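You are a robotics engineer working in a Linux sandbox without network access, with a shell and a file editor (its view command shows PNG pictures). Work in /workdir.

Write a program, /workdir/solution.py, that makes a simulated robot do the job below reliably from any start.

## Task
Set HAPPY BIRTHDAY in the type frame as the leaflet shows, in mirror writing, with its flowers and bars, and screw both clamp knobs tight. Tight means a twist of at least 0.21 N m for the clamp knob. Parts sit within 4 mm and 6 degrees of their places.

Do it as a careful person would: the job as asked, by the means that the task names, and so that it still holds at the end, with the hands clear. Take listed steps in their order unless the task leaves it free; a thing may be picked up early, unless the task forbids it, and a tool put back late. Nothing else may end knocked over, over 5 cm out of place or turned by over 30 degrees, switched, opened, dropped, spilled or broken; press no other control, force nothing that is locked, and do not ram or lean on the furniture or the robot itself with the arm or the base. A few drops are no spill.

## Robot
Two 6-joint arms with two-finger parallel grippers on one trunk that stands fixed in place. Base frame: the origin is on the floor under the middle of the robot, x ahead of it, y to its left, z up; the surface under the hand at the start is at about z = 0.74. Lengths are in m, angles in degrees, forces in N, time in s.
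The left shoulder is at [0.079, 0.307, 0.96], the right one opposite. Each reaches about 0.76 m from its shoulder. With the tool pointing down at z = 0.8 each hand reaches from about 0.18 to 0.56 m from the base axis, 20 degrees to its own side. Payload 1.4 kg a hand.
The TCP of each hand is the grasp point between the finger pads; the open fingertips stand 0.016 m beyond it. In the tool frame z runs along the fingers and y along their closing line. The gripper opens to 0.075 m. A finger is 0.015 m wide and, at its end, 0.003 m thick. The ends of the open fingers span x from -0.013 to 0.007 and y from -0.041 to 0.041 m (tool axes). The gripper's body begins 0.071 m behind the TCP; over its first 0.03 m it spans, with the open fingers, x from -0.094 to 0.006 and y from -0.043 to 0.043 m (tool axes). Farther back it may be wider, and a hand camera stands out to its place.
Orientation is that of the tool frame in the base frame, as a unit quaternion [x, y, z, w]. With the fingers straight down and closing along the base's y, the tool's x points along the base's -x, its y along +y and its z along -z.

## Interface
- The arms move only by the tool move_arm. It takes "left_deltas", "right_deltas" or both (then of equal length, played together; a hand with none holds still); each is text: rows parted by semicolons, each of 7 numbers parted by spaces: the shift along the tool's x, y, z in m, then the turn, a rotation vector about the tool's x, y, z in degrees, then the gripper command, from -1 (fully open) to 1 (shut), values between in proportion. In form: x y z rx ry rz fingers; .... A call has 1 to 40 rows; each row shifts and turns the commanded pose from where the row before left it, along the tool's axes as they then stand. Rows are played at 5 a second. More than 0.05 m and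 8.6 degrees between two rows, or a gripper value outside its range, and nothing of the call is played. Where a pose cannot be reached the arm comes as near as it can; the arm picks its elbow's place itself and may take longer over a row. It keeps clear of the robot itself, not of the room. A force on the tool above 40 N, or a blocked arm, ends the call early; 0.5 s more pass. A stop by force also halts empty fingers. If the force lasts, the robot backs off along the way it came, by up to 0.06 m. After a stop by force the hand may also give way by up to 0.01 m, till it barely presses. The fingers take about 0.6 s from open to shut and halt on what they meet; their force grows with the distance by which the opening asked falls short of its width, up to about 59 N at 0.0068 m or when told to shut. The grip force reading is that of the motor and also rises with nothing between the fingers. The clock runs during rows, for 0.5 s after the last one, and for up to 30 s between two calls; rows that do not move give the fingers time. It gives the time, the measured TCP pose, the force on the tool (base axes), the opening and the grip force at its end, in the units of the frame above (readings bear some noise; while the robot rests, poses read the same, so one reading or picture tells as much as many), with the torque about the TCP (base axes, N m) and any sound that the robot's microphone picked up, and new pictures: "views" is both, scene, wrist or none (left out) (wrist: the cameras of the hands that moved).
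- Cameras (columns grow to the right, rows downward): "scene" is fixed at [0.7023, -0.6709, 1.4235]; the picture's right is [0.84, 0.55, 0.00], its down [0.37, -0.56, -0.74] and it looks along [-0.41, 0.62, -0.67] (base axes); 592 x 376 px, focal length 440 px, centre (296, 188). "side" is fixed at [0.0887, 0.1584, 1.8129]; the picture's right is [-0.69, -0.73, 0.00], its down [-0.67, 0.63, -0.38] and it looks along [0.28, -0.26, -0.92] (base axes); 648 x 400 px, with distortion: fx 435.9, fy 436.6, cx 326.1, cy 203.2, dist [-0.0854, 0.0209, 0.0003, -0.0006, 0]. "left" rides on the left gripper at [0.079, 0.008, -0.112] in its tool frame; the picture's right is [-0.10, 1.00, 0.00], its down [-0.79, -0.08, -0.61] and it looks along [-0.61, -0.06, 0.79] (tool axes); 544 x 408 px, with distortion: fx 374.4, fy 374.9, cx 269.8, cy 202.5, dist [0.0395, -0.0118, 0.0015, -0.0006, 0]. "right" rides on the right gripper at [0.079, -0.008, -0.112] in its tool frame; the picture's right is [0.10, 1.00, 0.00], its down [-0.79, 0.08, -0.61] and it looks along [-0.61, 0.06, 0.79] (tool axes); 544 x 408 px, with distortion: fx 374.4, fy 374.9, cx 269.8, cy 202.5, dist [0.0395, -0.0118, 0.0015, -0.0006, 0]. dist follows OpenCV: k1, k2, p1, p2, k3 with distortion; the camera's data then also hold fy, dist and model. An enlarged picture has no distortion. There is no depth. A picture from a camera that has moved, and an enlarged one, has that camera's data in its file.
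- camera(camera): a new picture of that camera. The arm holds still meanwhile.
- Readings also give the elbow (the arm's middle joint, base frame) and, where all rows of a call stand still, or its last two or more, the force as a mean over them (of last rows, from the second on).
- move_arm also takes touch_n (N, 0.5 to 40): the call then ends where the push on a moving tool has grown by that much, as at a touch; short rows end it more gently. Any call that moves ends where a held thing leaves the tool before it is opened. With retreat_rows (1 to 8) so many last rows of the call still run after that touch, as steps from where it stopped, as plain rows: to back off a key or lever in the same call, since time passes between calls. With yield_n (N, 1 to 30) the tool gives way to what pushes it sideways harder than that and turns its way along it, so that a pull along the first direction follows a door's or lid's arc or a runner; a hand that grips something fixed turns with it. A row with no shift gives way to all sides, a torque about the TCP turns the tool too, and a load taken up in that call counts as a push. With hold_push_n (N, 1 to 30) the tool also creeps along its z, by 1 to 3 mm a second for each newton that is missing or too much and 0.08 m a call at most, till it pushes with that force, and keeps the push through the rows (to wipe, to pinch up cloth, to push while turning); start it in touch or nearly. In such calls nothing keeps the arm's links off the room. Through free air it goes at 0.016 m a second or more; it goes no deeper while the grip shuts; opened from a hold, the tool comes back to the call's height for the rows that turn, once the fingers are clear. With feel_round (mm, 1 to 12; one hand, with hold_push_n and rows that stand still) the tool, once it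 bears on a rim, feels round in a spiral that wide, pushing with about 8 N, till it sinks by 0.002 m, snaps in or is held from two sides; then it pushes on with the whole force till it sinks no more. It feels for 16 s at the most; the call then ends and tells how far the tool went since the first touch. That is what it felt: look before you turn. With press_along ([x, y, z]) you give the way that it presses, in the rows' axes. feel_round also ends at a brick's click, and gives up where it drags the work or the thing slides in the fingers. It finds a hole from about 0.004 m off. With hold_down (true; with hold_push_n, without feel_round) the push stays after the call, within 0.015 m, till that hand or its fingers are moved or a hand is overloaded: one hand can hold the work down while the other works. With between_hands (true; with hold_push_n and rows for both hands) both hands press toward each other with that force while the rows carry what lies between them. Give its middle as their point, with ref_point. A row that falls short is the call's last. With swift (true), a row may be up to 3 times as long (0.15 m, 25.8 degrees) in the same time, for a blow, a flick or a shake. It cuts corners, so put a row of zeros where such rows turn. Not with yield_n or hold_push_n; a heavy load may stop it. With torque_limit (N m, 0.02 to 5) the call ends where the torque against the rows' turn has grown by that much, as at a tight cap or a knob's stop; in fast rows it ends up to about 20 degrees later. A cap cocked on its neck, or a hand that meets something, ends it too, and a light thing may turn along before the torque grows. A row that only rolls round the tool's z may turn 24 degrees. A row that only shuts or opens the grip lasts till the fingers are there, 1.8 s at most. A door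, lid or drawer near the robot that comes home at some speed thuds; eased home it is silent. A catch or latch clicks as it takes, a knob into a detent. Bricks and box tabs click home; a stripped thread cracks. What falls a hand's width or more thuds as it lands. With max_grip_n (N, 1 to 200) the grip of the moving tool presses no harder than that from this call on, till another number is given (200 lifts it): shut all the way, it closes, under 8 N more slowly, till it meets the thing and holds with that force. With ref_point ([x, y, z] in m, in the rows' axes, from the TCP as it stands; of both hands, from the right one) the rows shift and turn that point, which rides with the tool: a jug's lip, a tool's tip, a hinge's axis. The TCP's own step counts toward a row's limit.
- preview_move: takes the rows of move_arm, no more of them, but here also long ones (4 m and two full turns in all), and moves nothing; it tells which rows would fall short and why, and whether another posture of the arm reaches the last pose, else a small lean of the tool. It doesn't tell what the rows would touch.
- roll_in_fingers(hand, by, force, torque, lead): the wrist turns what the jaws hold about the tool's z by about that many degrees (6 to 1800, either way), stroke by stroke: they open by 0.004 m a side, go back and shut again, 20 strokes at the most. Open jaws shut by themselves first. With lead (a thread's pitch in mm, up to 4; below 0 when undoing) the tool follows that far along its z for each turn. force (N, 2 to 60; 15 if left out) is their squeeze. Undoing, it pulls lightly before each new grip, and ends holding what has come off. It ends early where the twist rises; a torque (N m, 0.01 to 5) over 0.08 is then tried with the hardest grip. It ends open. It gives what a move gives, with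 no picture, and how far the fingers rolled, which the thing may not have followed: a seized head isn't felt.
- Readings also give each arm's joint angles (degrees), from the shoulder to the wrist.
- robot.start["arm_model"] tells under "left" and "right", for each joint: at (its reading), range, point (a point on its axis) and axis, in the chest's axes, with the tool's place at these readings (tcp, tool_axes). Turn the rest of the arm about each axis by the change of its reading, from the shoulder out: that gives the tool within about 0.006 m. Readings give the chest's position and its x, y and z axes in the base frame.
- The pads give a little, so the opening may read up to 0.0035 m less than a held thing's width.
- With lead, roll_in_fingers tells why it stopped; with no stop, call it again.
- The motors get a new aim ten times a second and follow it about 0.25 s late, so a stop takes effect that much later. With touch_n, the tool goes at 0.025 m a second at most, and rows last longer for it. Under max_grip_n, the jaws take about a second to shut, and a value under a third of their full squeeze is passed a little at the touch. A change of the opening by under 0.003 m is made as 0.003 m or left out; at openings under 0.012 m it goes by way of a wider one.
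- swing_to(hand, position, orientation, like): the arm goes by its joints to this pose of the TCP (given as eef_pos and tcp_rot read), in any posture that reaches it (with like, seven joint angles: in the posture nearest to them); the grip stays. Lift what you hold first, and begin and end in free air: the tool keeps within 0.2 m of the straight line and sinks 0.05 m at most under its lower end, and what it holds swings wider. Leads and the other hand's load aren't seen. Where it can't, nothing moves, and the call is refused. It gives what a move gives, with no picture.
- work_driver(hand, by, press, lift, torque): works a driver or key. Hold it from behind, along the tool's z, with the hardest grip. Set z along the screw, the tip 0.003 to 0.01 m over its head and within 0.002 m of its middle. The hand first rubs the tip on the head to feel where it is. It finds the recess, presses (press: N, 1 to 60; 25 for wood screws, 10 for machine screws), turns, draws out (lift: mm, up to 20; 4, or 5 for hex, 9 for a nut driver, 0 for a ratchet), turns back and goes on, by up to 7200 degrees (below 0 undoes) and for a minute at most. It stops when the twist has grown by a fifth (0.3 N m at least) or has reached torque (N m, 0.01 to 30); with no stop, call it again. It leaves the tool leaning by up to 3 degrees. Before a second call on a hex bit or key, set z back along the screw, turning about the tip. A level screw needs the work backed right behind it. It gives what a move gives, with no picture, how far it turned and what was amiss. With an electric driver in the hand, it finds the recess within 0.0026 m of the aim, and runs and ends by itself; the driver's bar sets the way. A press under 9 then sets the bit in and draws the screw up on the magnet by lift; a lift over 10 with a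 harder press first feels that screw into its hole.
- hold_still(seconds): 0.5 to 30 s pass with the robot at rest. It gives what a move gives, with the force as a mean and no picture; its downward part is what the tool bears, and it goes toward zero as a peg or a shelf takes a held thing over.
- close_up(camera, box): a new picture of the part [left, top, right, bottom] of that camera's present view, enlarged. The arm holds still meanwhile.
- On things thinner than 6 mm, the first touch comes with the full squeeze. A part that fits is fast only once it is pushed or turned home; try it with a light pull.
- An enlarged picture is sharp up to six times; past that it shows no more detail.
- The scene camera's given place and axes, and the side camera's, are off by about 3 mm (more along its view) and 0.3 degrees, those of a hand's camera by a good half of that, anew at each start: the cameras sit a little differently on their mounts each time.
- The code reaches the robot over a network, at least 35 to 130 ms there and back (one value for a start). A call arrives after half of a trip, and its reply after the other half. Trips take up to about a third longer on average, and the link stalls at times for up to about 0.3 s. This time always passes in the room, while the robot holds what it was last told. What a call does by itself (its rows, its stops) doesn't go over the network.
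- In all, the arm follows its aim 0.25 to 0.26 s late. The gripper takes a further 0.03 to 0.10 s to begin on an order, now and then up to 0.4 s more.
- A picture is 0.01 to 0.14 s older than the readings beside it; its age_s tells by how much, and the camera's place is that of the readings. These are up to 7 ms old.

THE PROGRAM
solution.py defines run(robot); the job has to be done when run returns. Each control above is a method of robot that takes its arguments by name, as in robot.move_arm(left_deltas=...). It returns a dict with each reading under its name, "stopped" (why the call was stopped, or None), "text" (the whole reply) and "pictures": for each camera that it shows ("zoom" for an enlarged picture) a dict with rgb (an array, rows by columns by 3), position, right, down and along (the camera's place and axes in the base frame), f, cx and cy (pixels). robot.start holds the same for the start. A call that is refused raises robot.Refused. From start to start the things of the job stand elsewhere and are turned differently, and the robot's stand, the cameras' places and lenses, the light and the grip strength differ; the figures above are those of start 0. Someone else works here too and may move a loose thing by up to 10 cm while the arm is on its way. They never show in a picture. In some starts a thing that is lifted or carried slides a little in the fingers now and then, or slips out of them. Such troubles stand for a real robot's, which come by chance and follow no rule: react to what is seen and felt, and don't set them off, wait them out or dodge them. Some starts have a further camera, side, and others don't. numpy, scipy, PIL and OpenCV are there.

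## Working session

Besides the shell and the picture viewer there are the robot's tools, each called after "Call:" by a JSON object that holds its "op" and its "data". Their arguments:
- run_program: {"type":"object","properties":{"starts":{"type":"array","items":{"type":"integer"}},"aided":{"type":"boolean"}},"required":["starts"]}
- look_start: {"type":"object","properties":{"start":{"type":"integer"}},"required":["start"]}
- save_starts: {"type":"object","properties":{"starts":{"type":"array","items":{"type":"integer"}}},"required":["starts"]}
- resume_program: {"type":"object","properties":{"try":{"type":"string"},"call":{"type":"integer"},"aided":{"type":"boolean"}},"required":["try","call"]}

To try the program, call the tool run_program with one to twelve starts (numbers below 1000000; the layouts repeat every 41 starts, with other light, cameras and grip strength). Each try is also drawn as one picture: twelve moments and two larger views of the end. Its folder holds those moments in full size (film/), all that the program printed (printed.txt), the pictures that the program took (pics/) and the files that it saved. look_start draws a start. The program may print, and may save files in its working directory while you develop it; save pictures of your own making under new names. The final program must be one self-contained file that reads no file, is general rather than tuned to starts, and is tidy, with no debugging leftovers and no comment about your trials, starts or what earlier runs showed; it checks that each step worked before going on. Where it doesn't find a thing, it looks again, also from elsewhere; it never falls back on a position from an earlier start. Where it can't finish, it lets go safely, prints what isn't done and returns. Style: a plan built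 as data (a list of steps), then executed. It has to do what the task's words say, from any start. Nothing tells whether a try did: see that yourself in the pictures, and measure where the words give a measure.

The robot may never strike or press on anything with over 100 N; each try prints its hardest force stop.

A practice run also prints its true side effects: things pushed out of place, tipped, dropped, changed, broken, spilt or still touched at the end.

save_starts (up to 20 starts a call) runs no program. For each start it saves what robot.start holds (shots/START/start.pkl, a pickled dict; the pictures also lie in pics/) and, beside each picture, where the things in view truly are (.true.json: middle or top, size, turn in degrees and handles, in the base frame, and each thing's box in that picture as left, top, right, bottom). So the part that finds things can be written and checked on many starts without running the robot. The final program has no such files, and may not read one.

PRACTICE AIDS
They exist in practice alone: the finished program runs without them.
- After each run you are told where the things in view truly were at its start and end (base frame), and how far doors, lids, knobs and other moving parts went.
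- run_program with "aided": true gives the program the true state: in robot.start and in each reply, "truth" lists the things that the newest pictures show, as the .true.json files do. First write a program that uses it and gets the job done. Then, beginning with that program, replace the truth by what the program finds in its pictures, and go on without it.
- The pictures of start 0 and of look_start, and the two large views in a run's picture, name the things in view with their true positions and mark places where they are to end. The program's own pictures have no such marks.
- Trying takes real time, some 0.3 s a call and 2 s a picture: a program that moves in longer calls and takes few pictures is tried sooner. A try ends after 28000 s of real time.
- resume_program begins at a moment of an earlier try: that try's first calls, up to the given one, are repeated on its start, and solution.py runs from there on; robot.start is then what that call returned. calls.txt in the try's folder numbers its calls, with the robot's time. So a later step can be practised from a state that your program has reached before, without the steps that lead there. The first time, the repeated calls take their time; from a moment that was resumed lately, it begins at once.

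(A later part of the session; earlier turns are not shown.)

```bash
cd /workdir; grep -n "self.log\|job.log\|_log" src/g_job.py | cut -c1-200 | tail -25; for d in runs/050_*; do echo $d; grep -h -i "stroke\|turn" $d/printed.txt | tail -2 | cut -c1-220; done
```

```text
221:            self.log('  put set ', (offset(world.frame.T @ T, arm.tool @ arm.grasp) / spread(1, 1)).round(1))
225:        self.log('  put down', (offset(world.frame.T @ seat.touch[-1], arm.tool @ arm.grasp) / spread(1, 1)).round(1))
263:        self.log('lay down', thing.kind, round(_, 1), (self.world.frame.T @ seat.home)[:2, 3], seat.home[2, :3].round(2), seat.clear[0][2, :3].round(2))
276:        self.log('  stroke from', (offset(start, arm.tool) / spread(1, 1)).round(1))
279:        self.log('  stroked', (offset(shift(stroke.end) @ stroke.T, arm.tool) / spread(1, 1)).round(1))
290:        self.log('push', stroke.cost, stroke.hand)
298:        self.log('bring in', thing.kind, thing.T[:2, 3], move and (round(move.cost, 1), move.hand, (move.T @ move.grip.T)[:3, 2], round(move.grip.cost, 1)),
324:                self.log('second look', kind, move.thing.lead)
327:            self.log('move', kind, move.hand, 'cost %.1f' % move.cost, 'direct' if move.seat is seat else 'relay', move.T[:2, 3], move.grip.T[:3, 3] / MM, move.grip.T[:3, 2], move.opening)
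345:            self.log('located', kind, lies_flat, apply(T, SHAPES[kind].middle), T[2, :3].round(2), round(heading(T) / DEG), find_pose.note)
352:                self.log('righting', move and (round(move.cost, 1), move.hand, move.grip.cost, (T @ move.grip.T)[:3, 2].round(2), move.seat.home[2, :3].round(2), move.seat.clear[0][2, :3].round(2)
411:        self.log('frame', self.world.frame.T[:3, 3], 'easel', [(m, T[:2, 3], heading(T)) for m, T in found])
436:        self.log('  lies', seen, (offset(self.world.frame.T @ seat.home, thing.T) / spread(1, 1)).round(1))
453:            self.log('  inspected', round(rise / MM, 1), round(baseline, 2), (offset(thing.place, self.world.in_frame(thing.T)) / spread(1, 1))[[0, 1, 5]].round(1))
465:        self.log('ease in', middle / MM, x / MM, y / MM, T[2, 2], T[1, 0])
490:        self.log('bar seats', costs)
519:            self.log('short', [round(self.shortfall(n) / MM, 1) for n in names])
549:            self.log('knob pressed', np.array(yaws) / DEG, world.in_frame(arm.tool @ arm.grasp)[:3, 3] / MM)
553:            self.log('knob pulled', world.in_frame(low @ arm.grasp)[:3, 3] / MM, (arm.tool - low)[:3, 3] / MM, arm.reply[arm.hand + '_contact_force'])
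581:            self.log('  knob seen', thing in arm.view.things, (world.in_frame(thing.T)[:3, 3] / MM).round(1))
584:        self.log('  knob grip', arm.width)
604:            self.log('stroke', resists, round(height / MM, 1), np.array([first, step[1]]) / DEG, twists[1:], arm.width)
624:        self.log('proof', [(thing.kind, *(misses[thing][[0, 1, 5]] / [MM, MM, DEG]).round(1)) for thing in parts if np.linalg.norm(misses[thing][:2]) > 1.5 * MM], [t.kind for t in unseen])
668:            job.log('TROUBLE', step[0], error, '' if isinstance(error, Trouble) else _tb.format_exc())
676:        job.log('==', step[0])
runs/050_start61
runs/050_start62
runs/050_start63
runs/050_start64
runs/050_start66
runs/050_start67
runs/050_start68
runs/050_start69
runs/050_start82
runs/050_start83
runs/050_start84
runs/050_start98
```

```bash
cd /workdir; cat dev/t.sh dev/s.sh; ls runs/050_start64 | head; ls runs/050_start64 | grep -v "^[os][0-9]"; for d in runs/050_*; do echo $d; grep -h "stroke True" $d/log.txt 2>/dev/null| cut -c1-200; done
```

```text
#!/bin/sh
# troubles of all starts of a run
for d in /workdir/runs/$1_*; do echo "# $(basename $d) $(tail -1 $d/out.txt | cut -c1-11)"; grep -E "TROUBLE|REREAD|ENDS|proof|STOPPED|REFUSED|Error" $d/out.txt | sed 's/np.float64//g; s/TROUBLE //' | cut -c1-${W:-130} | head -${N:-12}; done
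#!/bin/sh
# compact log: s.sh run [from] [to]
awk -v a=${2:-0} -v b=${3:-99999} '$1>=a && $1<=b' runs/$1/out.txt | grep -vE "${X:-pick (miss|set)|put (miss|set)|  grasp|  width|bar seats}" | sed 's/np.float64//g; s/  */ /g' | cut -c1-${W:-170}
calls.txt
film
film.png
log.pkl
o0006.jpg
o0009.jpg
o0012.jpg
o0015.jpg
o0017.jpg
o0023.jpg
calls.txt
film
film.png
log.pkl
out.txt
pics
printed.txt
solution.py
runs/050_start61
runs/050_start62
runs/050_start63
runs/050_start64
runs/050_start66
runs/050_start67
runs/050_start68
runs/050_start69
runs/050_start82
runs/050_start83
runs/050_start84
runs/050_start98
```

```bash
cd /workdir; for d in runs/050_*; do echo $d; grep -h "stroke True" $d/out.txt | sed 's/np.float64//g; s/  */ /g' | cut -c1-170; done; X=XXXX sh dev/s.sh 050_start64 | grep -E "knob|stroke" | tail -60 | cut -c1-130
```

```text
runs/050_start61
 636 1147 stroke True 20.8 [160. 152.] [0.45, 0.46] 0.0246
 748 1398 stroke True 21.0 [168. 132.] [0.16, 0.29, 0.32, 0.42, 0.25, 0.3, 0.4, 0.51, 0.48] 0.0246
runs/050_start62
 766 1417 stroke True 20.6 [156. 144.] [0.3, 0.46, 0.53] 0.0243
 886 1680 stroke True 21.3 [160. 148.] [0.28, 0.41, 0.46] 0.0243
runs/050_start63
 851 1546 stroke True 21.2 [104. 96.] [0.44, 0.54] 0.0245
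1001 1865 stroke True 20.7 [84. 76.] [0.43, 0.52] 0.0243
runs/050_start64
 622 1133 stroke True 23.0 [148. 92.] [0.29, 0.15, 0.16, 0.12, 0.16, 0.16, 0.14, 0.17, 0.16, 0.19, 0.21, 0.2, 0.47, 0.52] 0.0243
 758 1444 stroke True 20.7 [160. 140.] [0.21, 0.31, 0.37, 0.41, 0.41] 0.0243
runs/050_start66
 641 1214 stroke True 21.2 [148. 136.] [0.34, 0.48, 0.52] 0.0245
 758 1482 stroke True 21.0 [160. 144.] [0.27, 0.35, 0.42, 0.47] 0.0245
runs/050_start67
 850 1454 stroke True 21.3 [212. 204.] [0.49, 0.57] 0.0245
 982 1735 stroke True 21.0 [96. 88.] [0.48, 0.69] 0.0245
runs/050_start68
 698 1272 stroke True 20.8 [164. 152.] [0.31, 0.46, 0.54] 0.0243
 817 1536 stroke True 21.0 [80. 48.] [0.07, 0.12, 0.17, 0.3, 0.35, 0.38, 0.46, 0.5] 0.0246
runs/050_start69
 667 1248 stroke True 20.9 [148. 128.] [0.34, 0.33, 0.36, 0.45, 0.56] 0.0244
 782 1521 stroke True 20.7 [88. 80.] [0.58, 0.69] 0.0244
runs/050_start82
 630 1114 stroke True 20.6 [160. 148.] [0.37, 0.42, 0.51] 0.0243
 744 1371 stroke True 20.8 [72. 52.] [0.37, 0.3, 0.25, 0.43, 0.49] 0.0243
runs/050_start83
 610 1121 stroke True 20.7 [76. 48.] [0.2, 0.27, 0.26, 0.3, 0.4, 0.44, 0.46] 0.0245
 722 1372 stroke True 21.1 [92. 76.] [0.32, 0.32, 0.42, 0.45] 0.0245
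runs/050_start84
 627 1082 stroke True 20.6 [160. 148.] [0.39, 0.42, 0.5] 0.0247
 740 1339 stroke True 21.0 [92. 72.] [0.4, 0.4, 0.38, 0.51, 0.54] 0.0243
runs/050_start98
 659 1226 stroke True 20.7 [160. 152.] [0.46, 0.55] 0.0245
 777 1496 stroke True 21.0 [92. 64.] [0.23, 0.33, 0.16, 0.22, 0.32, 0.42, 0.5] 0.0245
 47 126 stroke from [-0.7 -0.7 0.9 -0.7 0.3 -1. ]
 48 131 stroked [ 8.4 -6.9 -2.6 -0.9 -2.3 -0.7]
 306 559 stroke from [-0.6 0.5 -0.4 -0. 0.1 0.1]
 307 561 stroked [-4.9 1. -1.1 -0.1 0.7 0.2]
 541 959 == start knob 1 on its stud
 541 959 move knob right cost 4.9 direct [ 0.42 -0.312] [ 1. 0. 30.] [ 0. 0. -1.] 0.043
 557 982 knob pressed [148. -84.] [-55.019 -50.18 26.424]
 559 992 knob pulled [-56.065 -47.497 26.238] [-0.264 -1.642 0.842] [-0.4, 0.9, -10.2]
 561 994 == screw knob 1 tight
 563 1002 knob seen True [-55.2 -50.2 25.8]
 566 1006 knob grip 0.0247
 569 1016 stroke False 25.8 [148. -84.] [0.02, 0.07, 0.07] 0.0247
 574 1028 knob grip 0.0247
 577 1038 stroke False 25.1 [148. -84.] [0.06, 0.07, 0.08] 0.0247
 580 1047 knob seen True [-55.2 -50.2 24.6]
 583 1051 knob grip 0.0247
 586 1061 stroke False 24.6 [148. -84.] [0.08, 0.09, 0.09] 0.0247
 591 1073 knob grip 0.0247
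 594 1084 stroke False 23.9 [148. -84.] [0.07, 0.05, 0.09] 0.0247
 597 1093 knob seen True [-55.1 -50.2 23.3]
 600 1096 knob grip 0.0247
 602 1103 stroke False 23.3 [148. -6.667] [0.04, 0.16] 0.0247
 605 1110 knob seen True [-55.1 -50.3 23. ]
 608 1113 knob grip 0.0243
 622 1133 stroke True 23.0 [148. 92.] [0.29, 0.15, 0.16, 0.12, 0.16, 0.16, 0.14, 0.17, 0.16, 0.19, 0.21, 0.2, 0.47, 0.52] 0.0243
 624 1136 == start knob 2 on its stud
 624 1136 move knob right cost 7.6 direct [ 0.608 -0.262] [-6.891 -1.846 28.356] [ 0.483 0.129 -0.866] 0.043
 643 1164 knob pressed [128. -76.] [-54.301 50.761 29.625]
 645 1174 knob pulled [-53.35 47.619 29.984] [0.796 1.288 8.491] [0.6, 1.3, -2.6]
 655 1193 knob pressed [128. -76.] [-55. 50.009 29.687]
 657 1202 knob pulled [-53.763 47.006 27.653] [-0.641 0.447 1.179] [-0.8, -2.4, -7.9]
 659 1204 == screw knob 2 tight
 666 1218 knob seen True [-55.3 50.1 26.2]
 667 1220 knob grip 0.0247
 670 1230 stroke False 26.2 [160. -72.] [0.08, 0.06, 0.04] 0.0247
 675 1242 knob grip 0.0247
 678 1253 stroke False 25.6 [160. -72.] [0.07, 0.04, 0.05] 0.0247
 681 1262 knob seen True [-55.3 50.1 25. ]
 684 1265 knob grip 0.0247
 687 1275 stroke False 25.0 [160. -72.] [0.09, 0.05, 0.06] 0.0247
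 693 1289 knob grip 0.0247
 696 1299 stroke False 24.4 [160. -72.] [0.08, 0.07, 0.01] 0.0247
 701 1309 knob seen True [-55.3 50.1 23.9]
 704 1312 knob grip 0.0247
 707 1323 stroke False 23.9 [160. -72.] [0.11, 0.05, 0.04] 0.0247
 712 1335 knob grip 0.0247
 715 1346 stroke False 23.3 [160. -72.] [0.07, 0.08, 0.09] 0.0247
 718 1355 knob seen True [-55.3 50.1 22.8]
 721 1358 knob grip 0.0247
 724 1368 stroke False 22.8 [160. -72.] [0.06, 0.05, 0.03] 0.0247
 729 1381 knob grip 0.0247
 732 1391 stroke False 22.1 [160. -72.] [0.04, 0.05, 0.07] 0.0247
 735 1400 knob seen True [-55.2 50. 21.6]
 738 1404 knob grip 0.0247
 741 1414 stroke False 21.6 [160. -72.] [0.03, 0.07, 0.08] 0.0247
 746 1426 knob grip 0.0247
 747 1430 stroke False 20.9 [160. 82.667] [0.29] 0.0247
 750 1434 knob seen True [-55.2 50. 20.7]
 753 1437 knob grip 0.0247
 758 1444 stroke True 20.7 [160. 140.] [0.21, 0.31, 0.37, 0.41, 0.41] 0.0243
```

```bash
cd /workdir; X=XXXX sh dev/s.sh 050_start64 505 545 | cut -c1-150; X=XXXX sh dev/s.sh 050_start64 758 | cut -c1-200; ls runs/050_start64/pics | tail -40 | tr '\n' ' '; ls runs/050_start64/film; sed -n 615,625p runs/050_start64/calls.txt | cut -c1-200
```

```text
 509 880 lies False [ 0.4 0.3 0. -0. -0. -0.1]
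 511 884 inspected 0.2 0.0 [-0.2 0.4 -0.2]
 514 898 inspected 0.3 0.69 [-0.2 0.4 -0.1]
 514 898 == close up the second row
 514 898 short [(0.3), (0.9), (0.2), (0.3), (0.2), (1.0), (0.3), (0.2)]
 514 898 == lay the clamp bar
 514 898 move clamp right cost 3.2 direct [ 0.615 -0.355] [ 0. 9.519 32.699] [-0. -0.643 -0.766] 0.0417
 520 910 pick miss True [-0.8 0.1 0.2 0.3 0. -0. ]
 520 910 pick set [-0.8 0.1 0.2 0.3 0. -0. ]
 521 911 width 0.0232 0.0237 51.0
 523 913 grasp [(array([-1. , 0.5, 0.2, 0.1, 0.5, -0.3]), 0.87), (array([-2. , -0.2, 1.9, 0.4, 0.4, -0.2]), 0.91)]
 525 919 grasp [(array([-1.4, -0.3, 1. , 0.2, 0.5, -0.1]), 0.89), (array([-1.7, -0.3, 1.5, 0.3, 0.7, -0.1]), 0.91)]
 527 921 grasp [(array([-1.5, -0.3, 1. , 0.2, 0.3, -0.1]), 0.87), (array([-1.7, -0.3, 1.5, 0.2, 0.5, -0.1]), 0.89)]
 527 921 put miss [-0.1 0.1 -1. 0. -0.2 0. ]
 527 921 put set [-0.1 0.1 -1. 0. -0.2 0. ]
 529 923 grasp [(array([-1.5, -0.3, 1. , 0.2, 0.1, -0.1]), 0.82), (array([-1.8, -0.3, 1.5, 0.2, 0.2, -0.1]), 0.86)]
 529 923 put miss [ 0.4 0. -0.1 -0. -0.1 -0. ]
 529 923 put set [ 0.4 0. -0.1 -0. -0.1 -0. ]
 530 928 put down [-1.8 6.7 6.7 1.9 0. 0.3]
 533 931 lies False [ 6.2 3.1 0.1 0.1 0. -5.3]
 535 935 inspected 8.7 0.0 [ 4.2 2.8 -3.9]
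 541 959 inspected 2.5 0.67 [ 3.5 2.9 -3.7]
 541 959 == start knob 1 on its stud
 541 959 move knob right cost 4.9 direct [ 0.42 -0.312] [ 1. 0. 30.] [ 0. 0. -1.] 0.043
 758 1444 stroke True 20.7 [160. 140.] [0.21, 0.31, 0.37, 0.41, 0.41] 0.0243
 760 1447 == check the forme
 764 1455 proof [] []
 764 1455 == take the hands clear
651_right.json 651_right.png 659_right.json 659_right.png 683_right.json 683_right.png 685_right.json 685_right.png 688_right.json 688_right.png 690_right.json 690_right.png 692_right.json 692_right.png 696_right.json 696_right.png 703_right.json 703_right.png 705_right.json 705_right.png 709_right.json 709_right.png 720_right.json 720_right.png 722_right.json 722_right.png 738_right.json 738_right.png 756_right.json 756_right.png 758_right.json 758_right.png 776_right.json 776_right.png 794_right.json 794_right.png 809_right.json 809_right.png 823_right.json 823_right.png 00_0s.png
01_43s.png
02_101s.png
03_145s.png
04_233s.png
05_327s.png
06_508s.png
07_703s.png
08_866s.png
09_1016s.png
10_1253s.png
11_1462s.png
615 1122.8 s move_arm
616 1124.2 s move_arm
617 1125.6 s move_arm
618 1127.0 s move_arm
619 1128.4 s move_arm
620 1129.8 s move_arm
621 1131.2 s move_arm
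622 1132.7 s move_arm
623 1133.7 s move_arm
624 1135.5 s move_arm
625 1136.4 s swing_to
```

View /workdir/runs/050_start64/film.png

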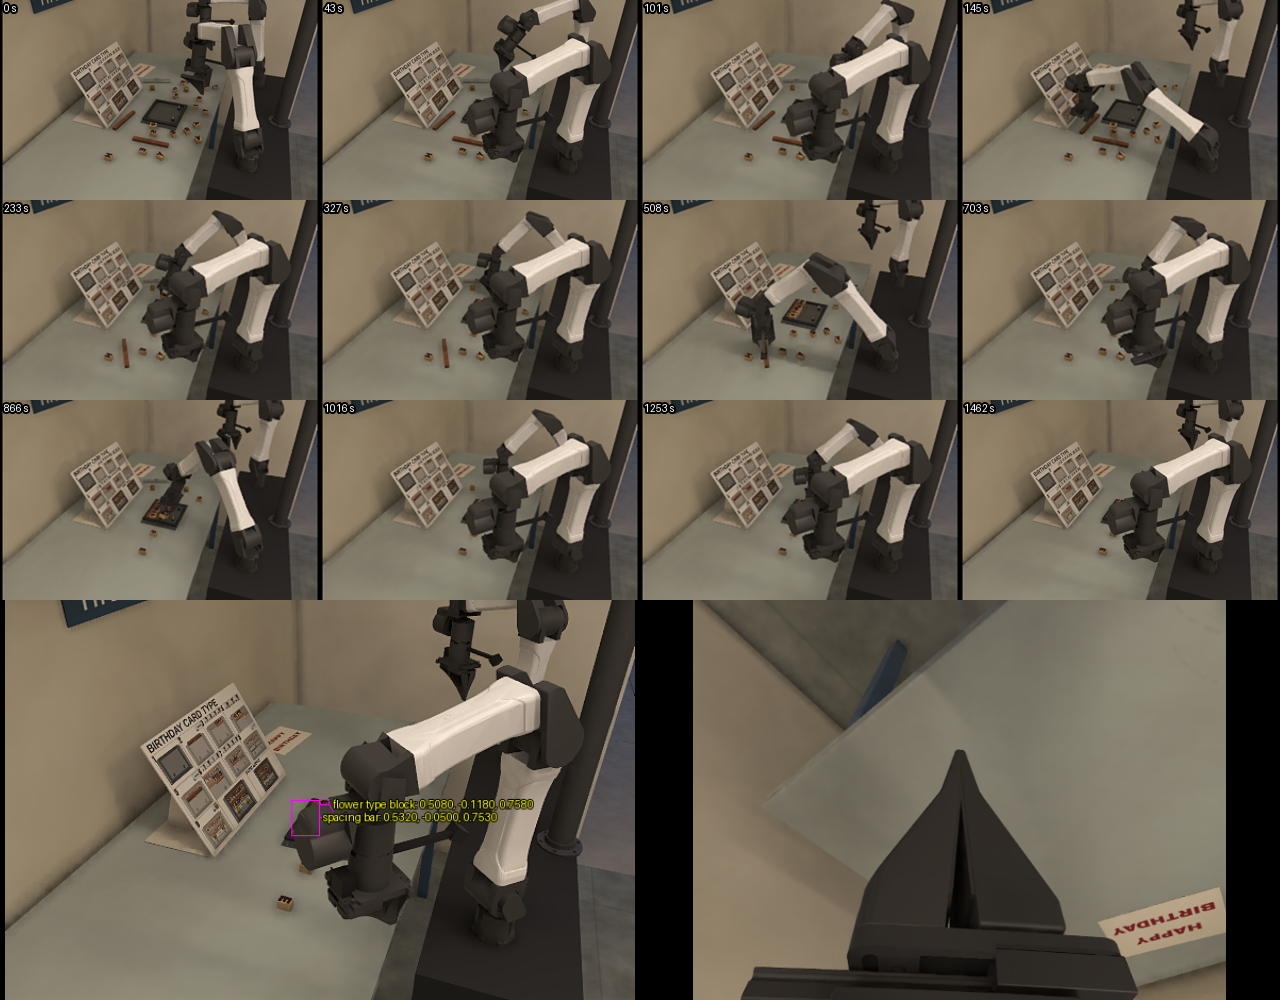

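```bash
cd /workdir; ls runs/050_start64/o0{5,6,7}*.jpg | tr '\n' ' '; cat dev/mont.py; cat dev/rec.py | head -60
```

```text
runs/050_start64/o0501.jpg runs/050_start64/o0509.jpg runs/050_start64/o0511.jpg runs/050_start64/o0514.jpg runs/050_start64/o0518.jpg runs/050_start64/o0520.jpg runs/050_start64/o0523.jpg runs/050_start64/o0525.jpg runs/050_start64/o0527.jpg runs/050_start64/o0529.jpg runs/050_start64/o0533.jpg runs/050_start64/o0535.jpg runs/050_start64/o0538.jpg runs/050_start64/o0541.jpg runs/050_start64/o0545.jpg runs/050_start64/o0547.jpg runs/050_start64/o0550.jpg runs/050_start64/o0552.jpg runs/050_start64/o0554.jpg runs/050_start64/o0556.jpg runs/050_start64/o0563.jpg runs/050_start64/o0580.jpg runs/050_start64/o0597.jpg runs/050_start64/o0605.jpg runs/050_start64/o0628.jpg runs/050_start64/o0630.jpg runs/050_start64/o0633.jpg runs/050_start64/o0635.jpg runs/050_start64/o0637.jpg runs/050_start64/o0641.jpg runs/050_start64/o0648.jpg runs/050_start64/o0650.jpg runs/050_start64/o0653.jpg runs/050_start64/o0664.jpg runs/050_start64/o0666.jpg runs/050_start64/o0681.jpg runs/050_start64/o0701.jpg runs/050_start64/o0718.jpg runs/050_start64/o0735.jpg runs/050_start64/o0750.jpg runs/050_start64/o0764.jpg import os
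import sys, cv2, numpy as np, os
def mont(files,out,cols=3,scale=1):
    ims=[cv2.imread(f) if isinstance(f,str) else f[:,:,::-1].copy() for f in files]
    for f,im in zip(files,ims):
        if isinstance(f,str): cv2.putText(im,os.path.basename(f)[:-4],(5,15),0,.5,(0,255,255),1)
    H=max(i.shape[0] for i in ims);W=max(i.shape[1] for i in ims)
    ims=[cv2.copyMakeBorder(i,0,H-i.shape[0],0,W-i.shape[1],0) for i in ims]
    cols=min(cols,len(ims))
    while len(ims)%cols: ims.append(np.zeros_like(ims[0]))
    m=np.vstack([np.hstack(ims[j:j+cols]) for j in range(0,len(ims),cols)])
    if scale!=1: m=cv2.resize(m,None,fx=scale,fy=scale,interpolation=cv2.INTER_AREA if scale<1 else cv2.INTER_CUBIC)
    cv2.imwrite(out,m)
if __name__=='__main__':
    mont([f for f in sys.argv[3:] if os.path.exists(f)],'/workdir/tmp/a.png',int(sys.argv[1]),float(sys.argv[2]))

import pickle as _pickle, time as _time, traceback as _tb, os as _os
np.set_printoptions(precision=3,suppress=True,linewidth=200)
def _thin(r):
    return {**r,'pictures':{k:{**p,'rgb':None} for k,p in r.get('pictures',{}).items()}}
class _Rec:
    def __init__(s,robot):
        s._r=robot;s.start=robot.start;s.Refused=robot.Refused;s.n=0;s.clock=0
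        s._f=None if type(robot).__name__=='Fake' else open('log.pkl','wb')
        if s._f: _pickle.dump(_thin(robot.start),s._f)
    def __getattr__(s,name):
        fn=getattr(s._r,name)
        def call(**kw):
            try: r=fn(**kw)
            except s.Refused as e:
                if s._f: _pickle.dump((name,kw,{'refused':str(e)}),s._f)
                s.n+=1;_log(s,'REFUSED',name,str(e)[:200]);raise
            if s._f: _pickle.dump((name,kw,_thin(r)),s._f);s._f.flush()
            s.n+=1;s.clock=r.get('clock',s.clock)
            if r.get('stopped'): _log(s,'STOPPED',name,r['stopped'])
            return r
        return call
_out=None
EASEL_CORNERS=np.array([[x, y, z] for y in (-LEAFLET[0] / 2, LEAFLET[0] / 2) for x, z in ((-0.003, 0), (0.15, 0), (0.15, 0.265))])
_at=Solids.at
def _at2(s,T):
    if s is EASEL: World.easel_T=T
    return _at(s,T)
Solids.at=_at2
def _log(robot,*a):
    global _out
    if _out is None: _out=open('out.txt','w')
    print('%4d %5.0f'%(getattr(robot,'n',0),getattr(robot,'clock',0)),*a,file=_out,flush=True)
Typesetter.log=lambda self,*a:_log(self.robot,*a)
def _overlay(view,items,k=2):
    im=cv2.resize(view.rgb,None,fx=k,fy=k,interpolation=cv2.INTER_CUBIC)
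    edge=cv2.morphologyEx(cv2.resize(view.free,None,fx=k,fy=k),cv2.MORPH_GRADIENT,np.ones((2,2)))>0
    im[edge]=(90,90,255)
    free,view.free=view.free,np.ones_like(view.free)
    for shape,T,col in items:
        e=seen_edges(view,shape,T,Solids([]))
        if len(e[0]):
            for p in view.pixels(apply(T,e[0])): cv2.circle(im,tuple(int(x) for x in ((p+.5)*k-.5)*16),16,col,-1,cv2.LINE_AA,4)
    view.free=free
    return im
_look=Typesetter.look
def _look2(self,arm,*a,**k):
    seen=_look(self,arm,*a,**k);view=arm.view
    items=[(t.shape,t.T,(0,255,0) if t in seen else (255,0,0)) for t in self.world.things if view.detail(t.middle)>.4 and abs(view.pixels(t.middle[None])[0]-view.centre).max()<(700 if t.shape.radius>.05 else 330)]
    if arm.held: items.append((arm.held.shape,arm.tool@arm.grasp,(0,255,255)))
    im=_overlay(view,items)
    if self.world.easel.bodies and hasattr(self.world,'easel_T'):
        for p in view.pixels(apply(self.world.easel_T,outline_points(EASEL_CORNERS,.01))): cv2.circle(im,tuple(int(x) for x in np.clip(p*2,-9,9999)),2,(255,0,255),-1)
    cv2.imwrite('o%04d.jpg'%self.robot.n,im[...,::-1],[cv2.IMWRITE_JPEG_QUALITY,85])
    return seen
Typesetter.look=_look2
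```

```bash
cd /workdir; R=runs/050_start64; python3 dev/mont.py 2 0.75 $R/o0529.jpg $R/o0533.jpg $R/o0535.jpg $R/o0541.jpg $R/o0630.jpg $R/o0764.jpg
```

```text
(no output)
```

View /workdir/tmp/a.png

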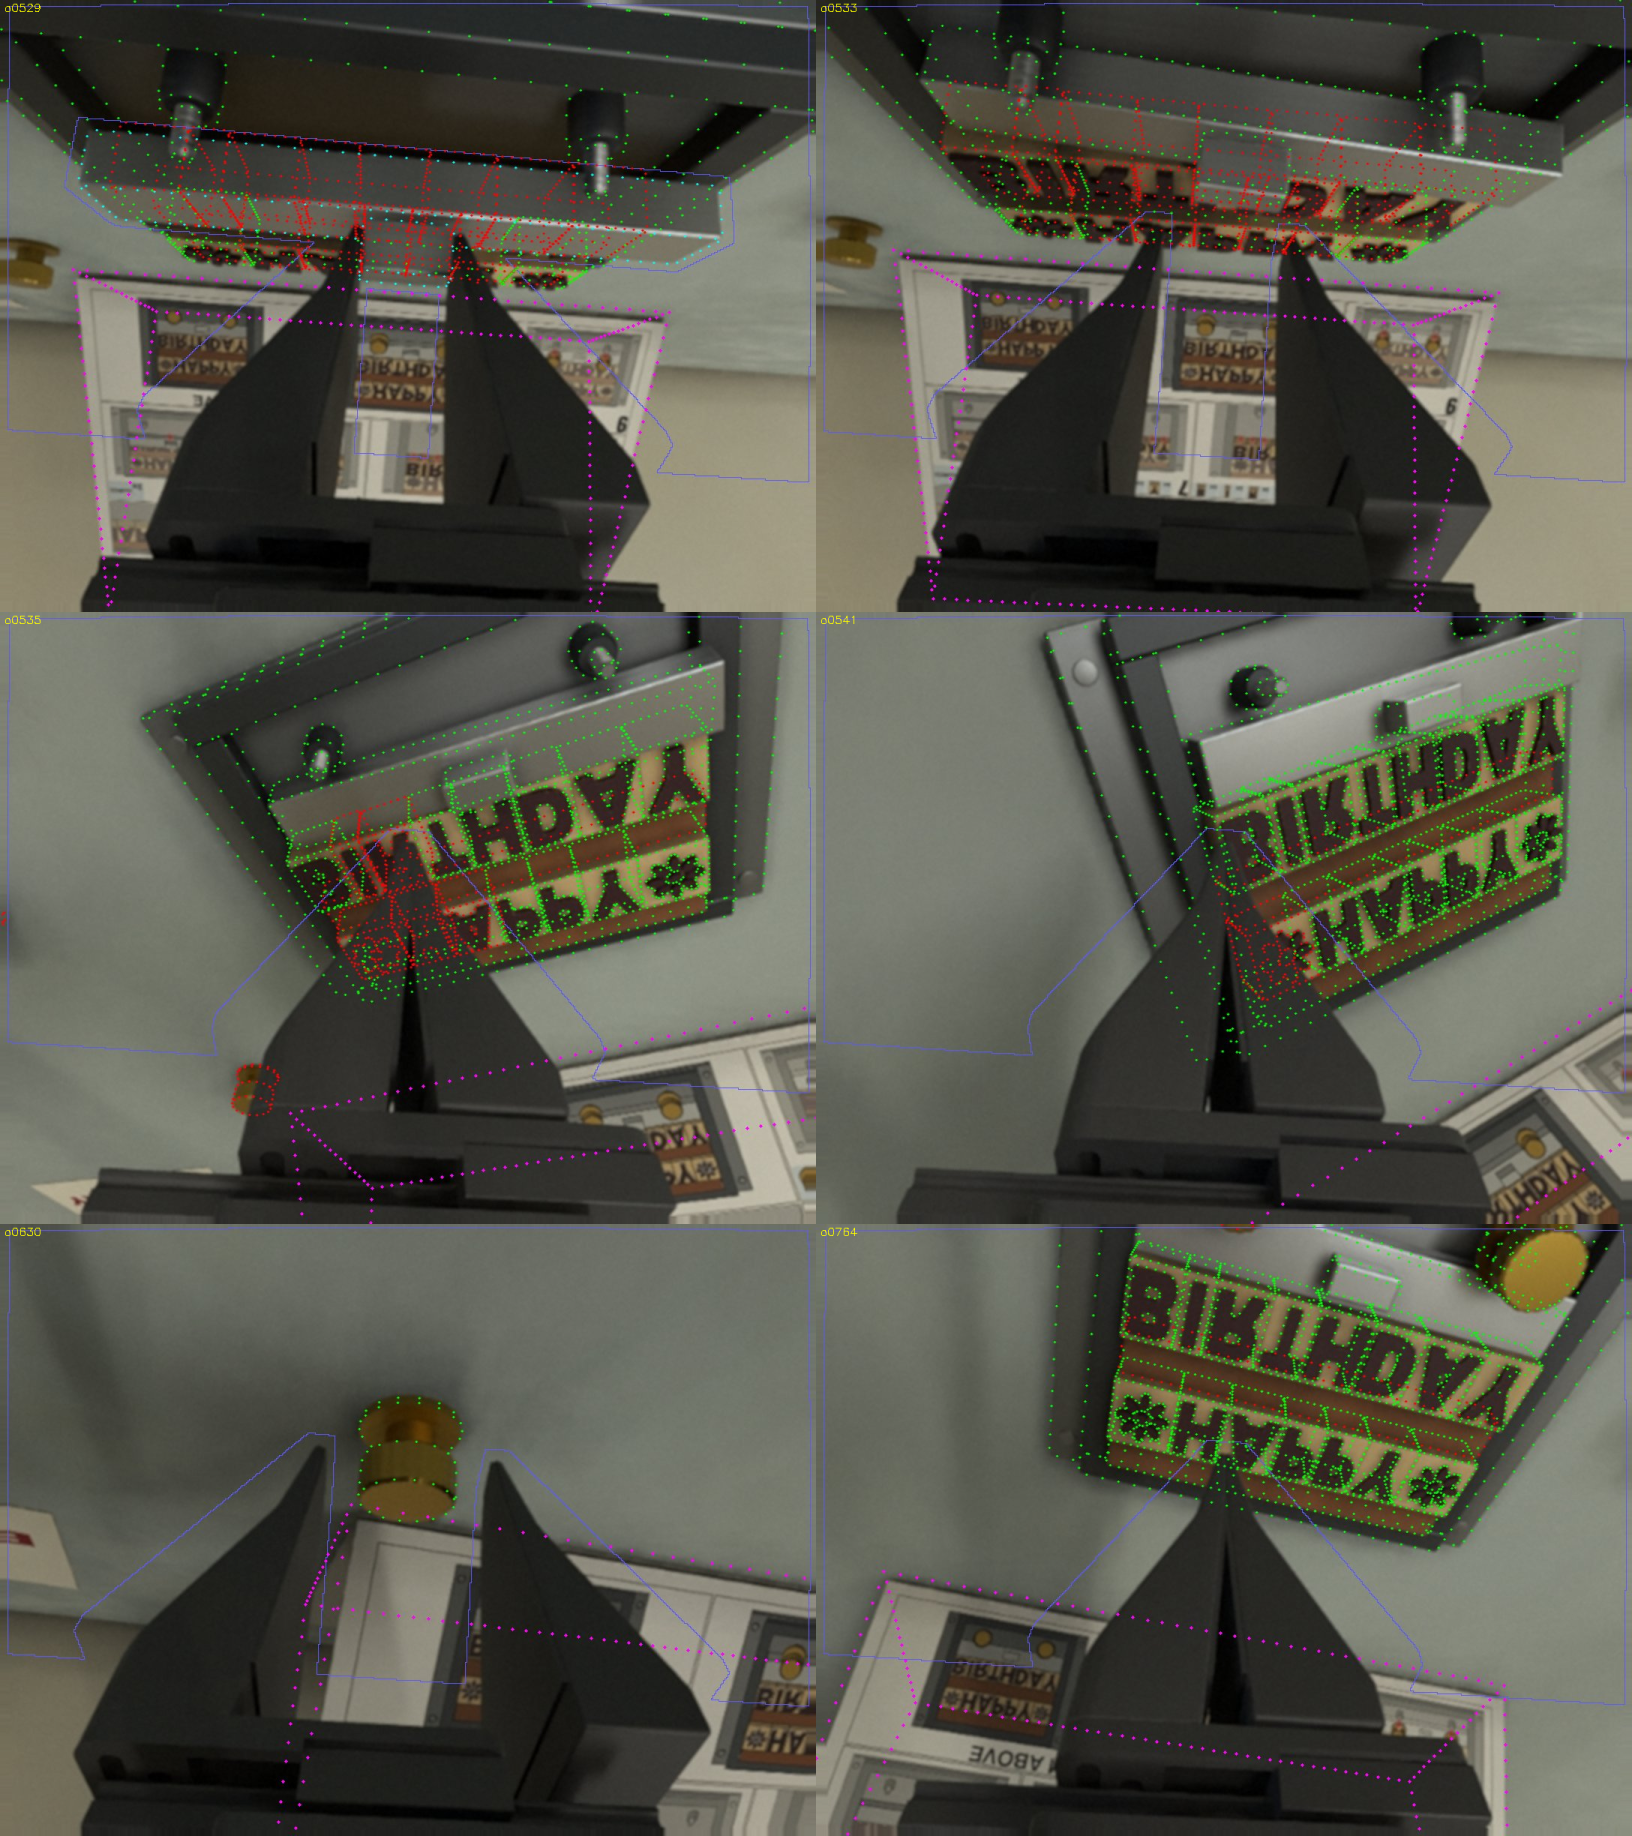

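```bash
cd /workdir; R=runs/050_start64; python3 dev/mont.py 2 0.75 $R/o0605.jpg $R/o0635.jpg $R/o0650.jpg $R/o0666.jpg $R/o0701.jpg $R/o0750.jpg
for d in runs/04[0-9]_* runs/050_*; do [ -f $d/out.txt ] && awk -v n=$(basename $d) '/== lay the clamp/{f=1} /== start knob 1/{f=0} f&&/put down|inspected|TROUBLE/{s=$0; sub(/^ *[0-9]+ +[0-9]+ +/,"",s); o=o " | " s} /stroke True/{k=k " " $5} END{if(o)print n, o, "K", k}' $d/out.txt | sed 's/  */ /g; s/inspected/I/g; s/put down/D/g' | cut -c1-230; done
```

```text
040_start42 | D [-1.9 3.4 2.1 0.2 -0. 0.4] | I -0.00044122738512899704 [-1.1 -0.5 -0. 0.1 0. 0.1] K 20.9 21.2
040_start44 | D [-2. 4.4 3.4 1. 0.5 0.1] | I -0.0001580970270938292 [-1.8 -0.4 0. -0. 0. 0.1] K 20.8 21.8
040_start45 | D [-1.7 3.6 2.8 0.6 0.1 0.3] | I -7.500788891581615e-05 [-1. -0.4 -0. -0. 0. 0. ] K 20.9 21.5
040_start48 | D [-1.2 3.8 2.6 0.6 0.1 0. ] | I -0.00017044370868047037 [-1.1 -0.4 -0.1 -0. -0. -0.2] K 21.1 20.8
040_start49 | D [-1.6 3.4 3. 0.8 0.5 -0.1] | I 0.0001575642948209565 [-0.8 -0.6 -0. -0. -0. -0.2] K 20.9 20.8
040_start51 | D [-0.7 0.3 -0. 0.1 0.1 -0. ] | D [-2. 3.5 2.3 0.5 -0. 0.2] | I 0.002966828465630164 [-0.9 -0.5 0. 0.1 0. -0.1] K 21.4 21.7
040_start53 | D [-2.1 3.5 2.5 0.7 0.2 0. ] | I -0.00016869226246460107 [-0.7 -0.6 -0. -0. 0. -0.1] K 20.5 21.5
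040_start58 | D [-1.5 3.6 2.5 0.8 0.1 0.1] | I 0.0015309741477373476 [-0.7 0.2 0. 0. 0. -0.2] K 21.3 20.6
041_start41 | D [-1.6 3.4 2.7 0.6 0.2 0.1] | I -0.0003231766405187124 [-0.6 -0.4 -0.1 -0.1 -0. 0. ] K 21.0 21.3
041_start43 | D [-2.7 3.6 2.5 0.3 0.2 0.4] | I -0.0013827856269567071 [-2.1 -0.5 -0. 0.1 0. 0.7] K 21.0 21.0
041_start46 | D [-1.8 3.7 3. 0.8 0.2 0.2] | I 0.000743606812666448 [-1.4 0.2 -0. 0. 0. 0.2] K 21.1 21.1
041_start47 | D [-1.4 3.8 2.6 0.7 -0.1 0.2] | I 0.0008074622746080864 [-1.2 -0.3 -0.1 -0. -0. 0.1] K 21.0 21.1
041_start50 | D [-1.7 3.4 2.3 0.4 0.7 -0. ] | I -0.00022937226926029747 [-0.9 -0.5 -0. -0. -0. 0.1] K 21.0 21.3
041_start52 | D [-1.8 3.6 2.5 0.5 0.3 0. ] | I 0.001863576111789101 [-0.6 -0.3 -0.1 -0. -0. -0. ] K 21.0 21.0
041_start54 | D [-1.8 3.6 2.1 0.7 0.4 0.3] | I -1.3678079702837687e-05 [-0.5 -0.7 -0. 0. -0. -0.2] K 20.5 20.7
042_start51 | D [ 0.8 0.4 1.6 0.1 -0.1 0.1] | D [-1.7 3.5 2. 0.2 0.3 0.3] | I -0.0005373076376131774 [-0.9 -0.3 -0. 0. 0. -0.2] K 21.5 21.8
043_start47 | D [ 0.5 8.2 23.4 1.7 -0.5 0.1] | TROUBLE lay the clamp bar the clamp does not go down | D [-0.2 0.3 0.7 0.1 0. -0. ] | D [ 1.6 9.6 22.6 0.6 -2.2 0.3] | TROUBLE lay the clamp bar the clamp does not go down | D [ 0.6 0
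044_start20 | D [-1.1 3.9 3. 0.9 0.2 -0.1] | I -0.0004635446422837459 [-1.2 0. -0. -0. 0. 0.1] K 20.8 21.2
044_start21 | D [-1.4 3.3 2.3 0.5 0.2 0.1] | I 7.063205757368296e-05 [-0.9 -0.6 -0. -0. -0. -0. ] K 21.1 22.1
044_start22 | D [-1.9 4.1 2.7 0.8 0.6 0.1] | I 6.341577266901106e-05 [ 0.2 -0.6 -0. 0. 0. -0.7] K 21.4 21.0
044_start23 | D [-3. 3.9 2.6 0.4 -0. 0.6] | I 0.0012049278535823894 [-0.6 0.5 0. 0. 0. -0. ] K 20.7 20.7
044_start24 | D [-1.3 4.5 3.8 0.7 -0.2 0.3] | I 9.611292711497136e-05 [-1.3 -0. -0. 0. 0. 0.3] K 20.0 21.0
044_start25 | TROUBLE lay the clamp bar the clamp slipped from the fingers | D [-1.7 3.5 3.3 0.9 0.3 0.2] | I 0.0008406968201874416 [-1.2 -0.3 -0.1 -0.1 -0. 0. ] K 20.9 21.0
044_start26 | D [ 0.1 -0.7 1.4 -0.3 -0. -0.1] | D [-1.8 3.5 3.7 0.5 0.4 0.2] | I 0.0005803205324363455 [-1.7 -0.5 -0. -0. -0.1 -0.2] K 21.3 21.5
044_start27 | D [-1.5 3.8 2.9 0.6 0. 0.3] | I 0.0007019607437421692 [-0.7 -0.5 0. 0.1 -0. -0.1] K 20.9 21.3
044_start28 | D [-1.7 3.3 2.3 0.5 0.3 0.5] | I -2.3871179849030595e-05 [-1.3 -0.2 -0. 0. 0. 0.1] K 20.8 20.8
044_start29 | D [-1. 3.9 2.8 0.9 -0. 0.4] | I -0.00036265171264716466 [-1.3 -0.3 0. -0. 0. 0.1] K 18.9 21.2
044_start30 | D [-1.9 3.5 2.5 0.6 -0. 0.5] | I -1.470529626435707e-05 [-1.3 -0.4 -0. 0. 0. 0.4] K 19.8 20.7
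046_start29 | D [-1.1 3.5 2.6 0.5 0. 0.2] | I 0.3 [-0.5 0.2 -0.2] | I 2.4 [-1. 0.1 -0. ] K 
047_start55 | D [-1.7 3.4 2.7 0.6 0. 0.1] | I 0.1 0.0 [-0.8 -0.3 -0.1] | I -0.3 0.64 [-0.8 -0.3 -0.1] K 20.6 20.7
047_start56 | D [-0.8 2.9 2.3 0.5 0.2 0.5] | I -0.4 0.0 [-1.2 -0.3 0.2] | I -0.1 0.62 [-1.2 -0.3 0.3] K 21.1 21.0
047_start59 | TROUBLE lay the clamp bar the clamp is not where it was | D [-1.2 3.6 2.7 0.7 0.2 0.2] | I 1.3 0.0 [-0.5 -0.1 -0.1] | I -0.2 0.9 [-0.7 -0.1 0. ] K 21.1 20.8
047_start60 | D [-1.4 3.5 2.5 0.5 0.2 0.1] | I 0.0 0.0 [-1.1 -0.4 -0. ] | I 0.2 0.84 [-0.9 -0.5 -0.1] K 21.0 20.9
047_start65 | D [-1.4 3.4 2.7 0.6 0.2 0.1] | I -0.7 0.0 [-0.5 -0.6 0.1] | I 1.2 0.62 [-0.6 -0.5 0.2] K 19.9 20.7
047_start70 | D [-1.3 4.9 2.8 0.6 0.1 0.2] | I -0.4 0.0 [-1.4 0.3 0.4] | I -0.0 0.68 [-1.3 0.1 0.5] K 19.9 20.9
047_start71 | D [-1.3 4.1 2.8 0.7 0.1 0.3] | I 1.3 0.0 [-0.9 -0.3 0.2] | I -0.5 0.59 [-1.1 -0.4 0.2] K 19.7 20.9
048_start57 | D [-1.9 7.2 9.4 1.6 0. 0.2] | I 3.9 0.0 [-3.1 0.7 1. ] | I 2.4 0.23 [-3.2 0.7 1. ] | I -0.5 0.56 [-3.4 -0.3 1. ] K 22.4
049_start57 | D [-1.5 4.8 9.8 1.2 -0. 0.2] | I -2.8 0.0 [-0.9 3.7 -0.2] | I 21.4 0.45 [-0.9 3.7 -0.2] | I 14.2 0.95 [-0.9 3.7 -0.2] | I 12.4 0.89 [-0.9 3.7 -0.2] | TROUBLE lay the clamp bar the clamp does not lie flat in the frame
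050_start61 | D [-1.5 3.6 3.1 0.8 -0. -0.1] | I 1.1 0.0 [-1. 0.3 0.1] | I 0.8 0.52 [-0.9 0.2 0. ] K 20.8 21.0
050_start62 | D [-1.7 3.7 3.3 1. 0.3 -0. ] | I -0.0 0.0 [-0.1 -0.4 -0.5] | I 1.3 0.86 [-0.4 -0.4 -0.3] K 20.6 21.3
050_start63 | D [-1.1 3.4 2.4 0.7 -0.3 0.4] | I -0.1 0.0 [-0.9 -0.3 0. ] | I -0.5 0.89 [-1.1 -0.2 0.1] K 21.2 20.7
050_start64 | D [-1.8 6.7 6.7 1.9 0. 0.3] | I 8.7 0.0 [ 4.2 2.8 -3.9] | I 2.5 0.67 [ 3.5 2.9 -3.7] K 23.0 20.7
050_start66 | TROUBLE lay the clamp bar the clamp slipped from the fingers | D [-2.1 4.1 3.2 1. 0.4 0.2] | I -0.8 0.0 [-0.7 -0. 0.2] | I 0.2 0.59 [-0.9 -0. 0.2] K 21.2 21.0
050_start67 | D [-1.6 -0.3 1.6 -0.1 0.1 0. ] | D [-1. 3.6 2.5 0.2 0.3 0.2] | I 0.4 0.0 [-0.5 -0.7 -0.2] | I 0.1 0.95 [-0.7 -0.7 -0.2] K 21.3 21.0
050_start68 | D [-1.3 3.4 3.6 0.7 0.1 0.3] | I 0.8 0.0 [-0.4 -0.6 -0.3] | I 0.8 0.62 [-0.5 -0.7 -0.2] K 20.8 21.0
050_start69 | D [-1.5 3.9 1.8 0.3 0.2 0.4] | I 0.1 0.0 [-0.8 -0. -0.1] | I 1.0 0.75 [-1. -0. 0.1] K 20.9 20.7
050_start82 | D [-1.3 3.9 2.8 0.9 0.3 -0. ] | I 0.0 0.0 [-1. 0. -0.1] | I 0.1 0.76 [-1.1 0.1 -0.1] K 20.6 20.8
050_start83 | D [-2. 4. 2. 0.3 0.2 0.4] | I -0.2 0.0 [-1.2 0.1 0.3] | I -0.1 0.66 [-1.2 0.1 0.3] K 20.7 21.1
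050_start84 | D [-1.5 3.3 2.5 0.6 -0.1 0.3] | I -0.4 0.0 [-0.9 -0.4 -0.2] | I -0.1 0.75 [-0.8 -0.4 -0.1] K 20.6 21.0
050_start98 | D [-1.7 2.6 2.4 0.5 -0.1 0.2] | I -0.6 0.0 [-1.2 -0.6 0.3] | I -0.3 0.82 [-1.5 -0.6 0.3] K 20.7 21.0
```

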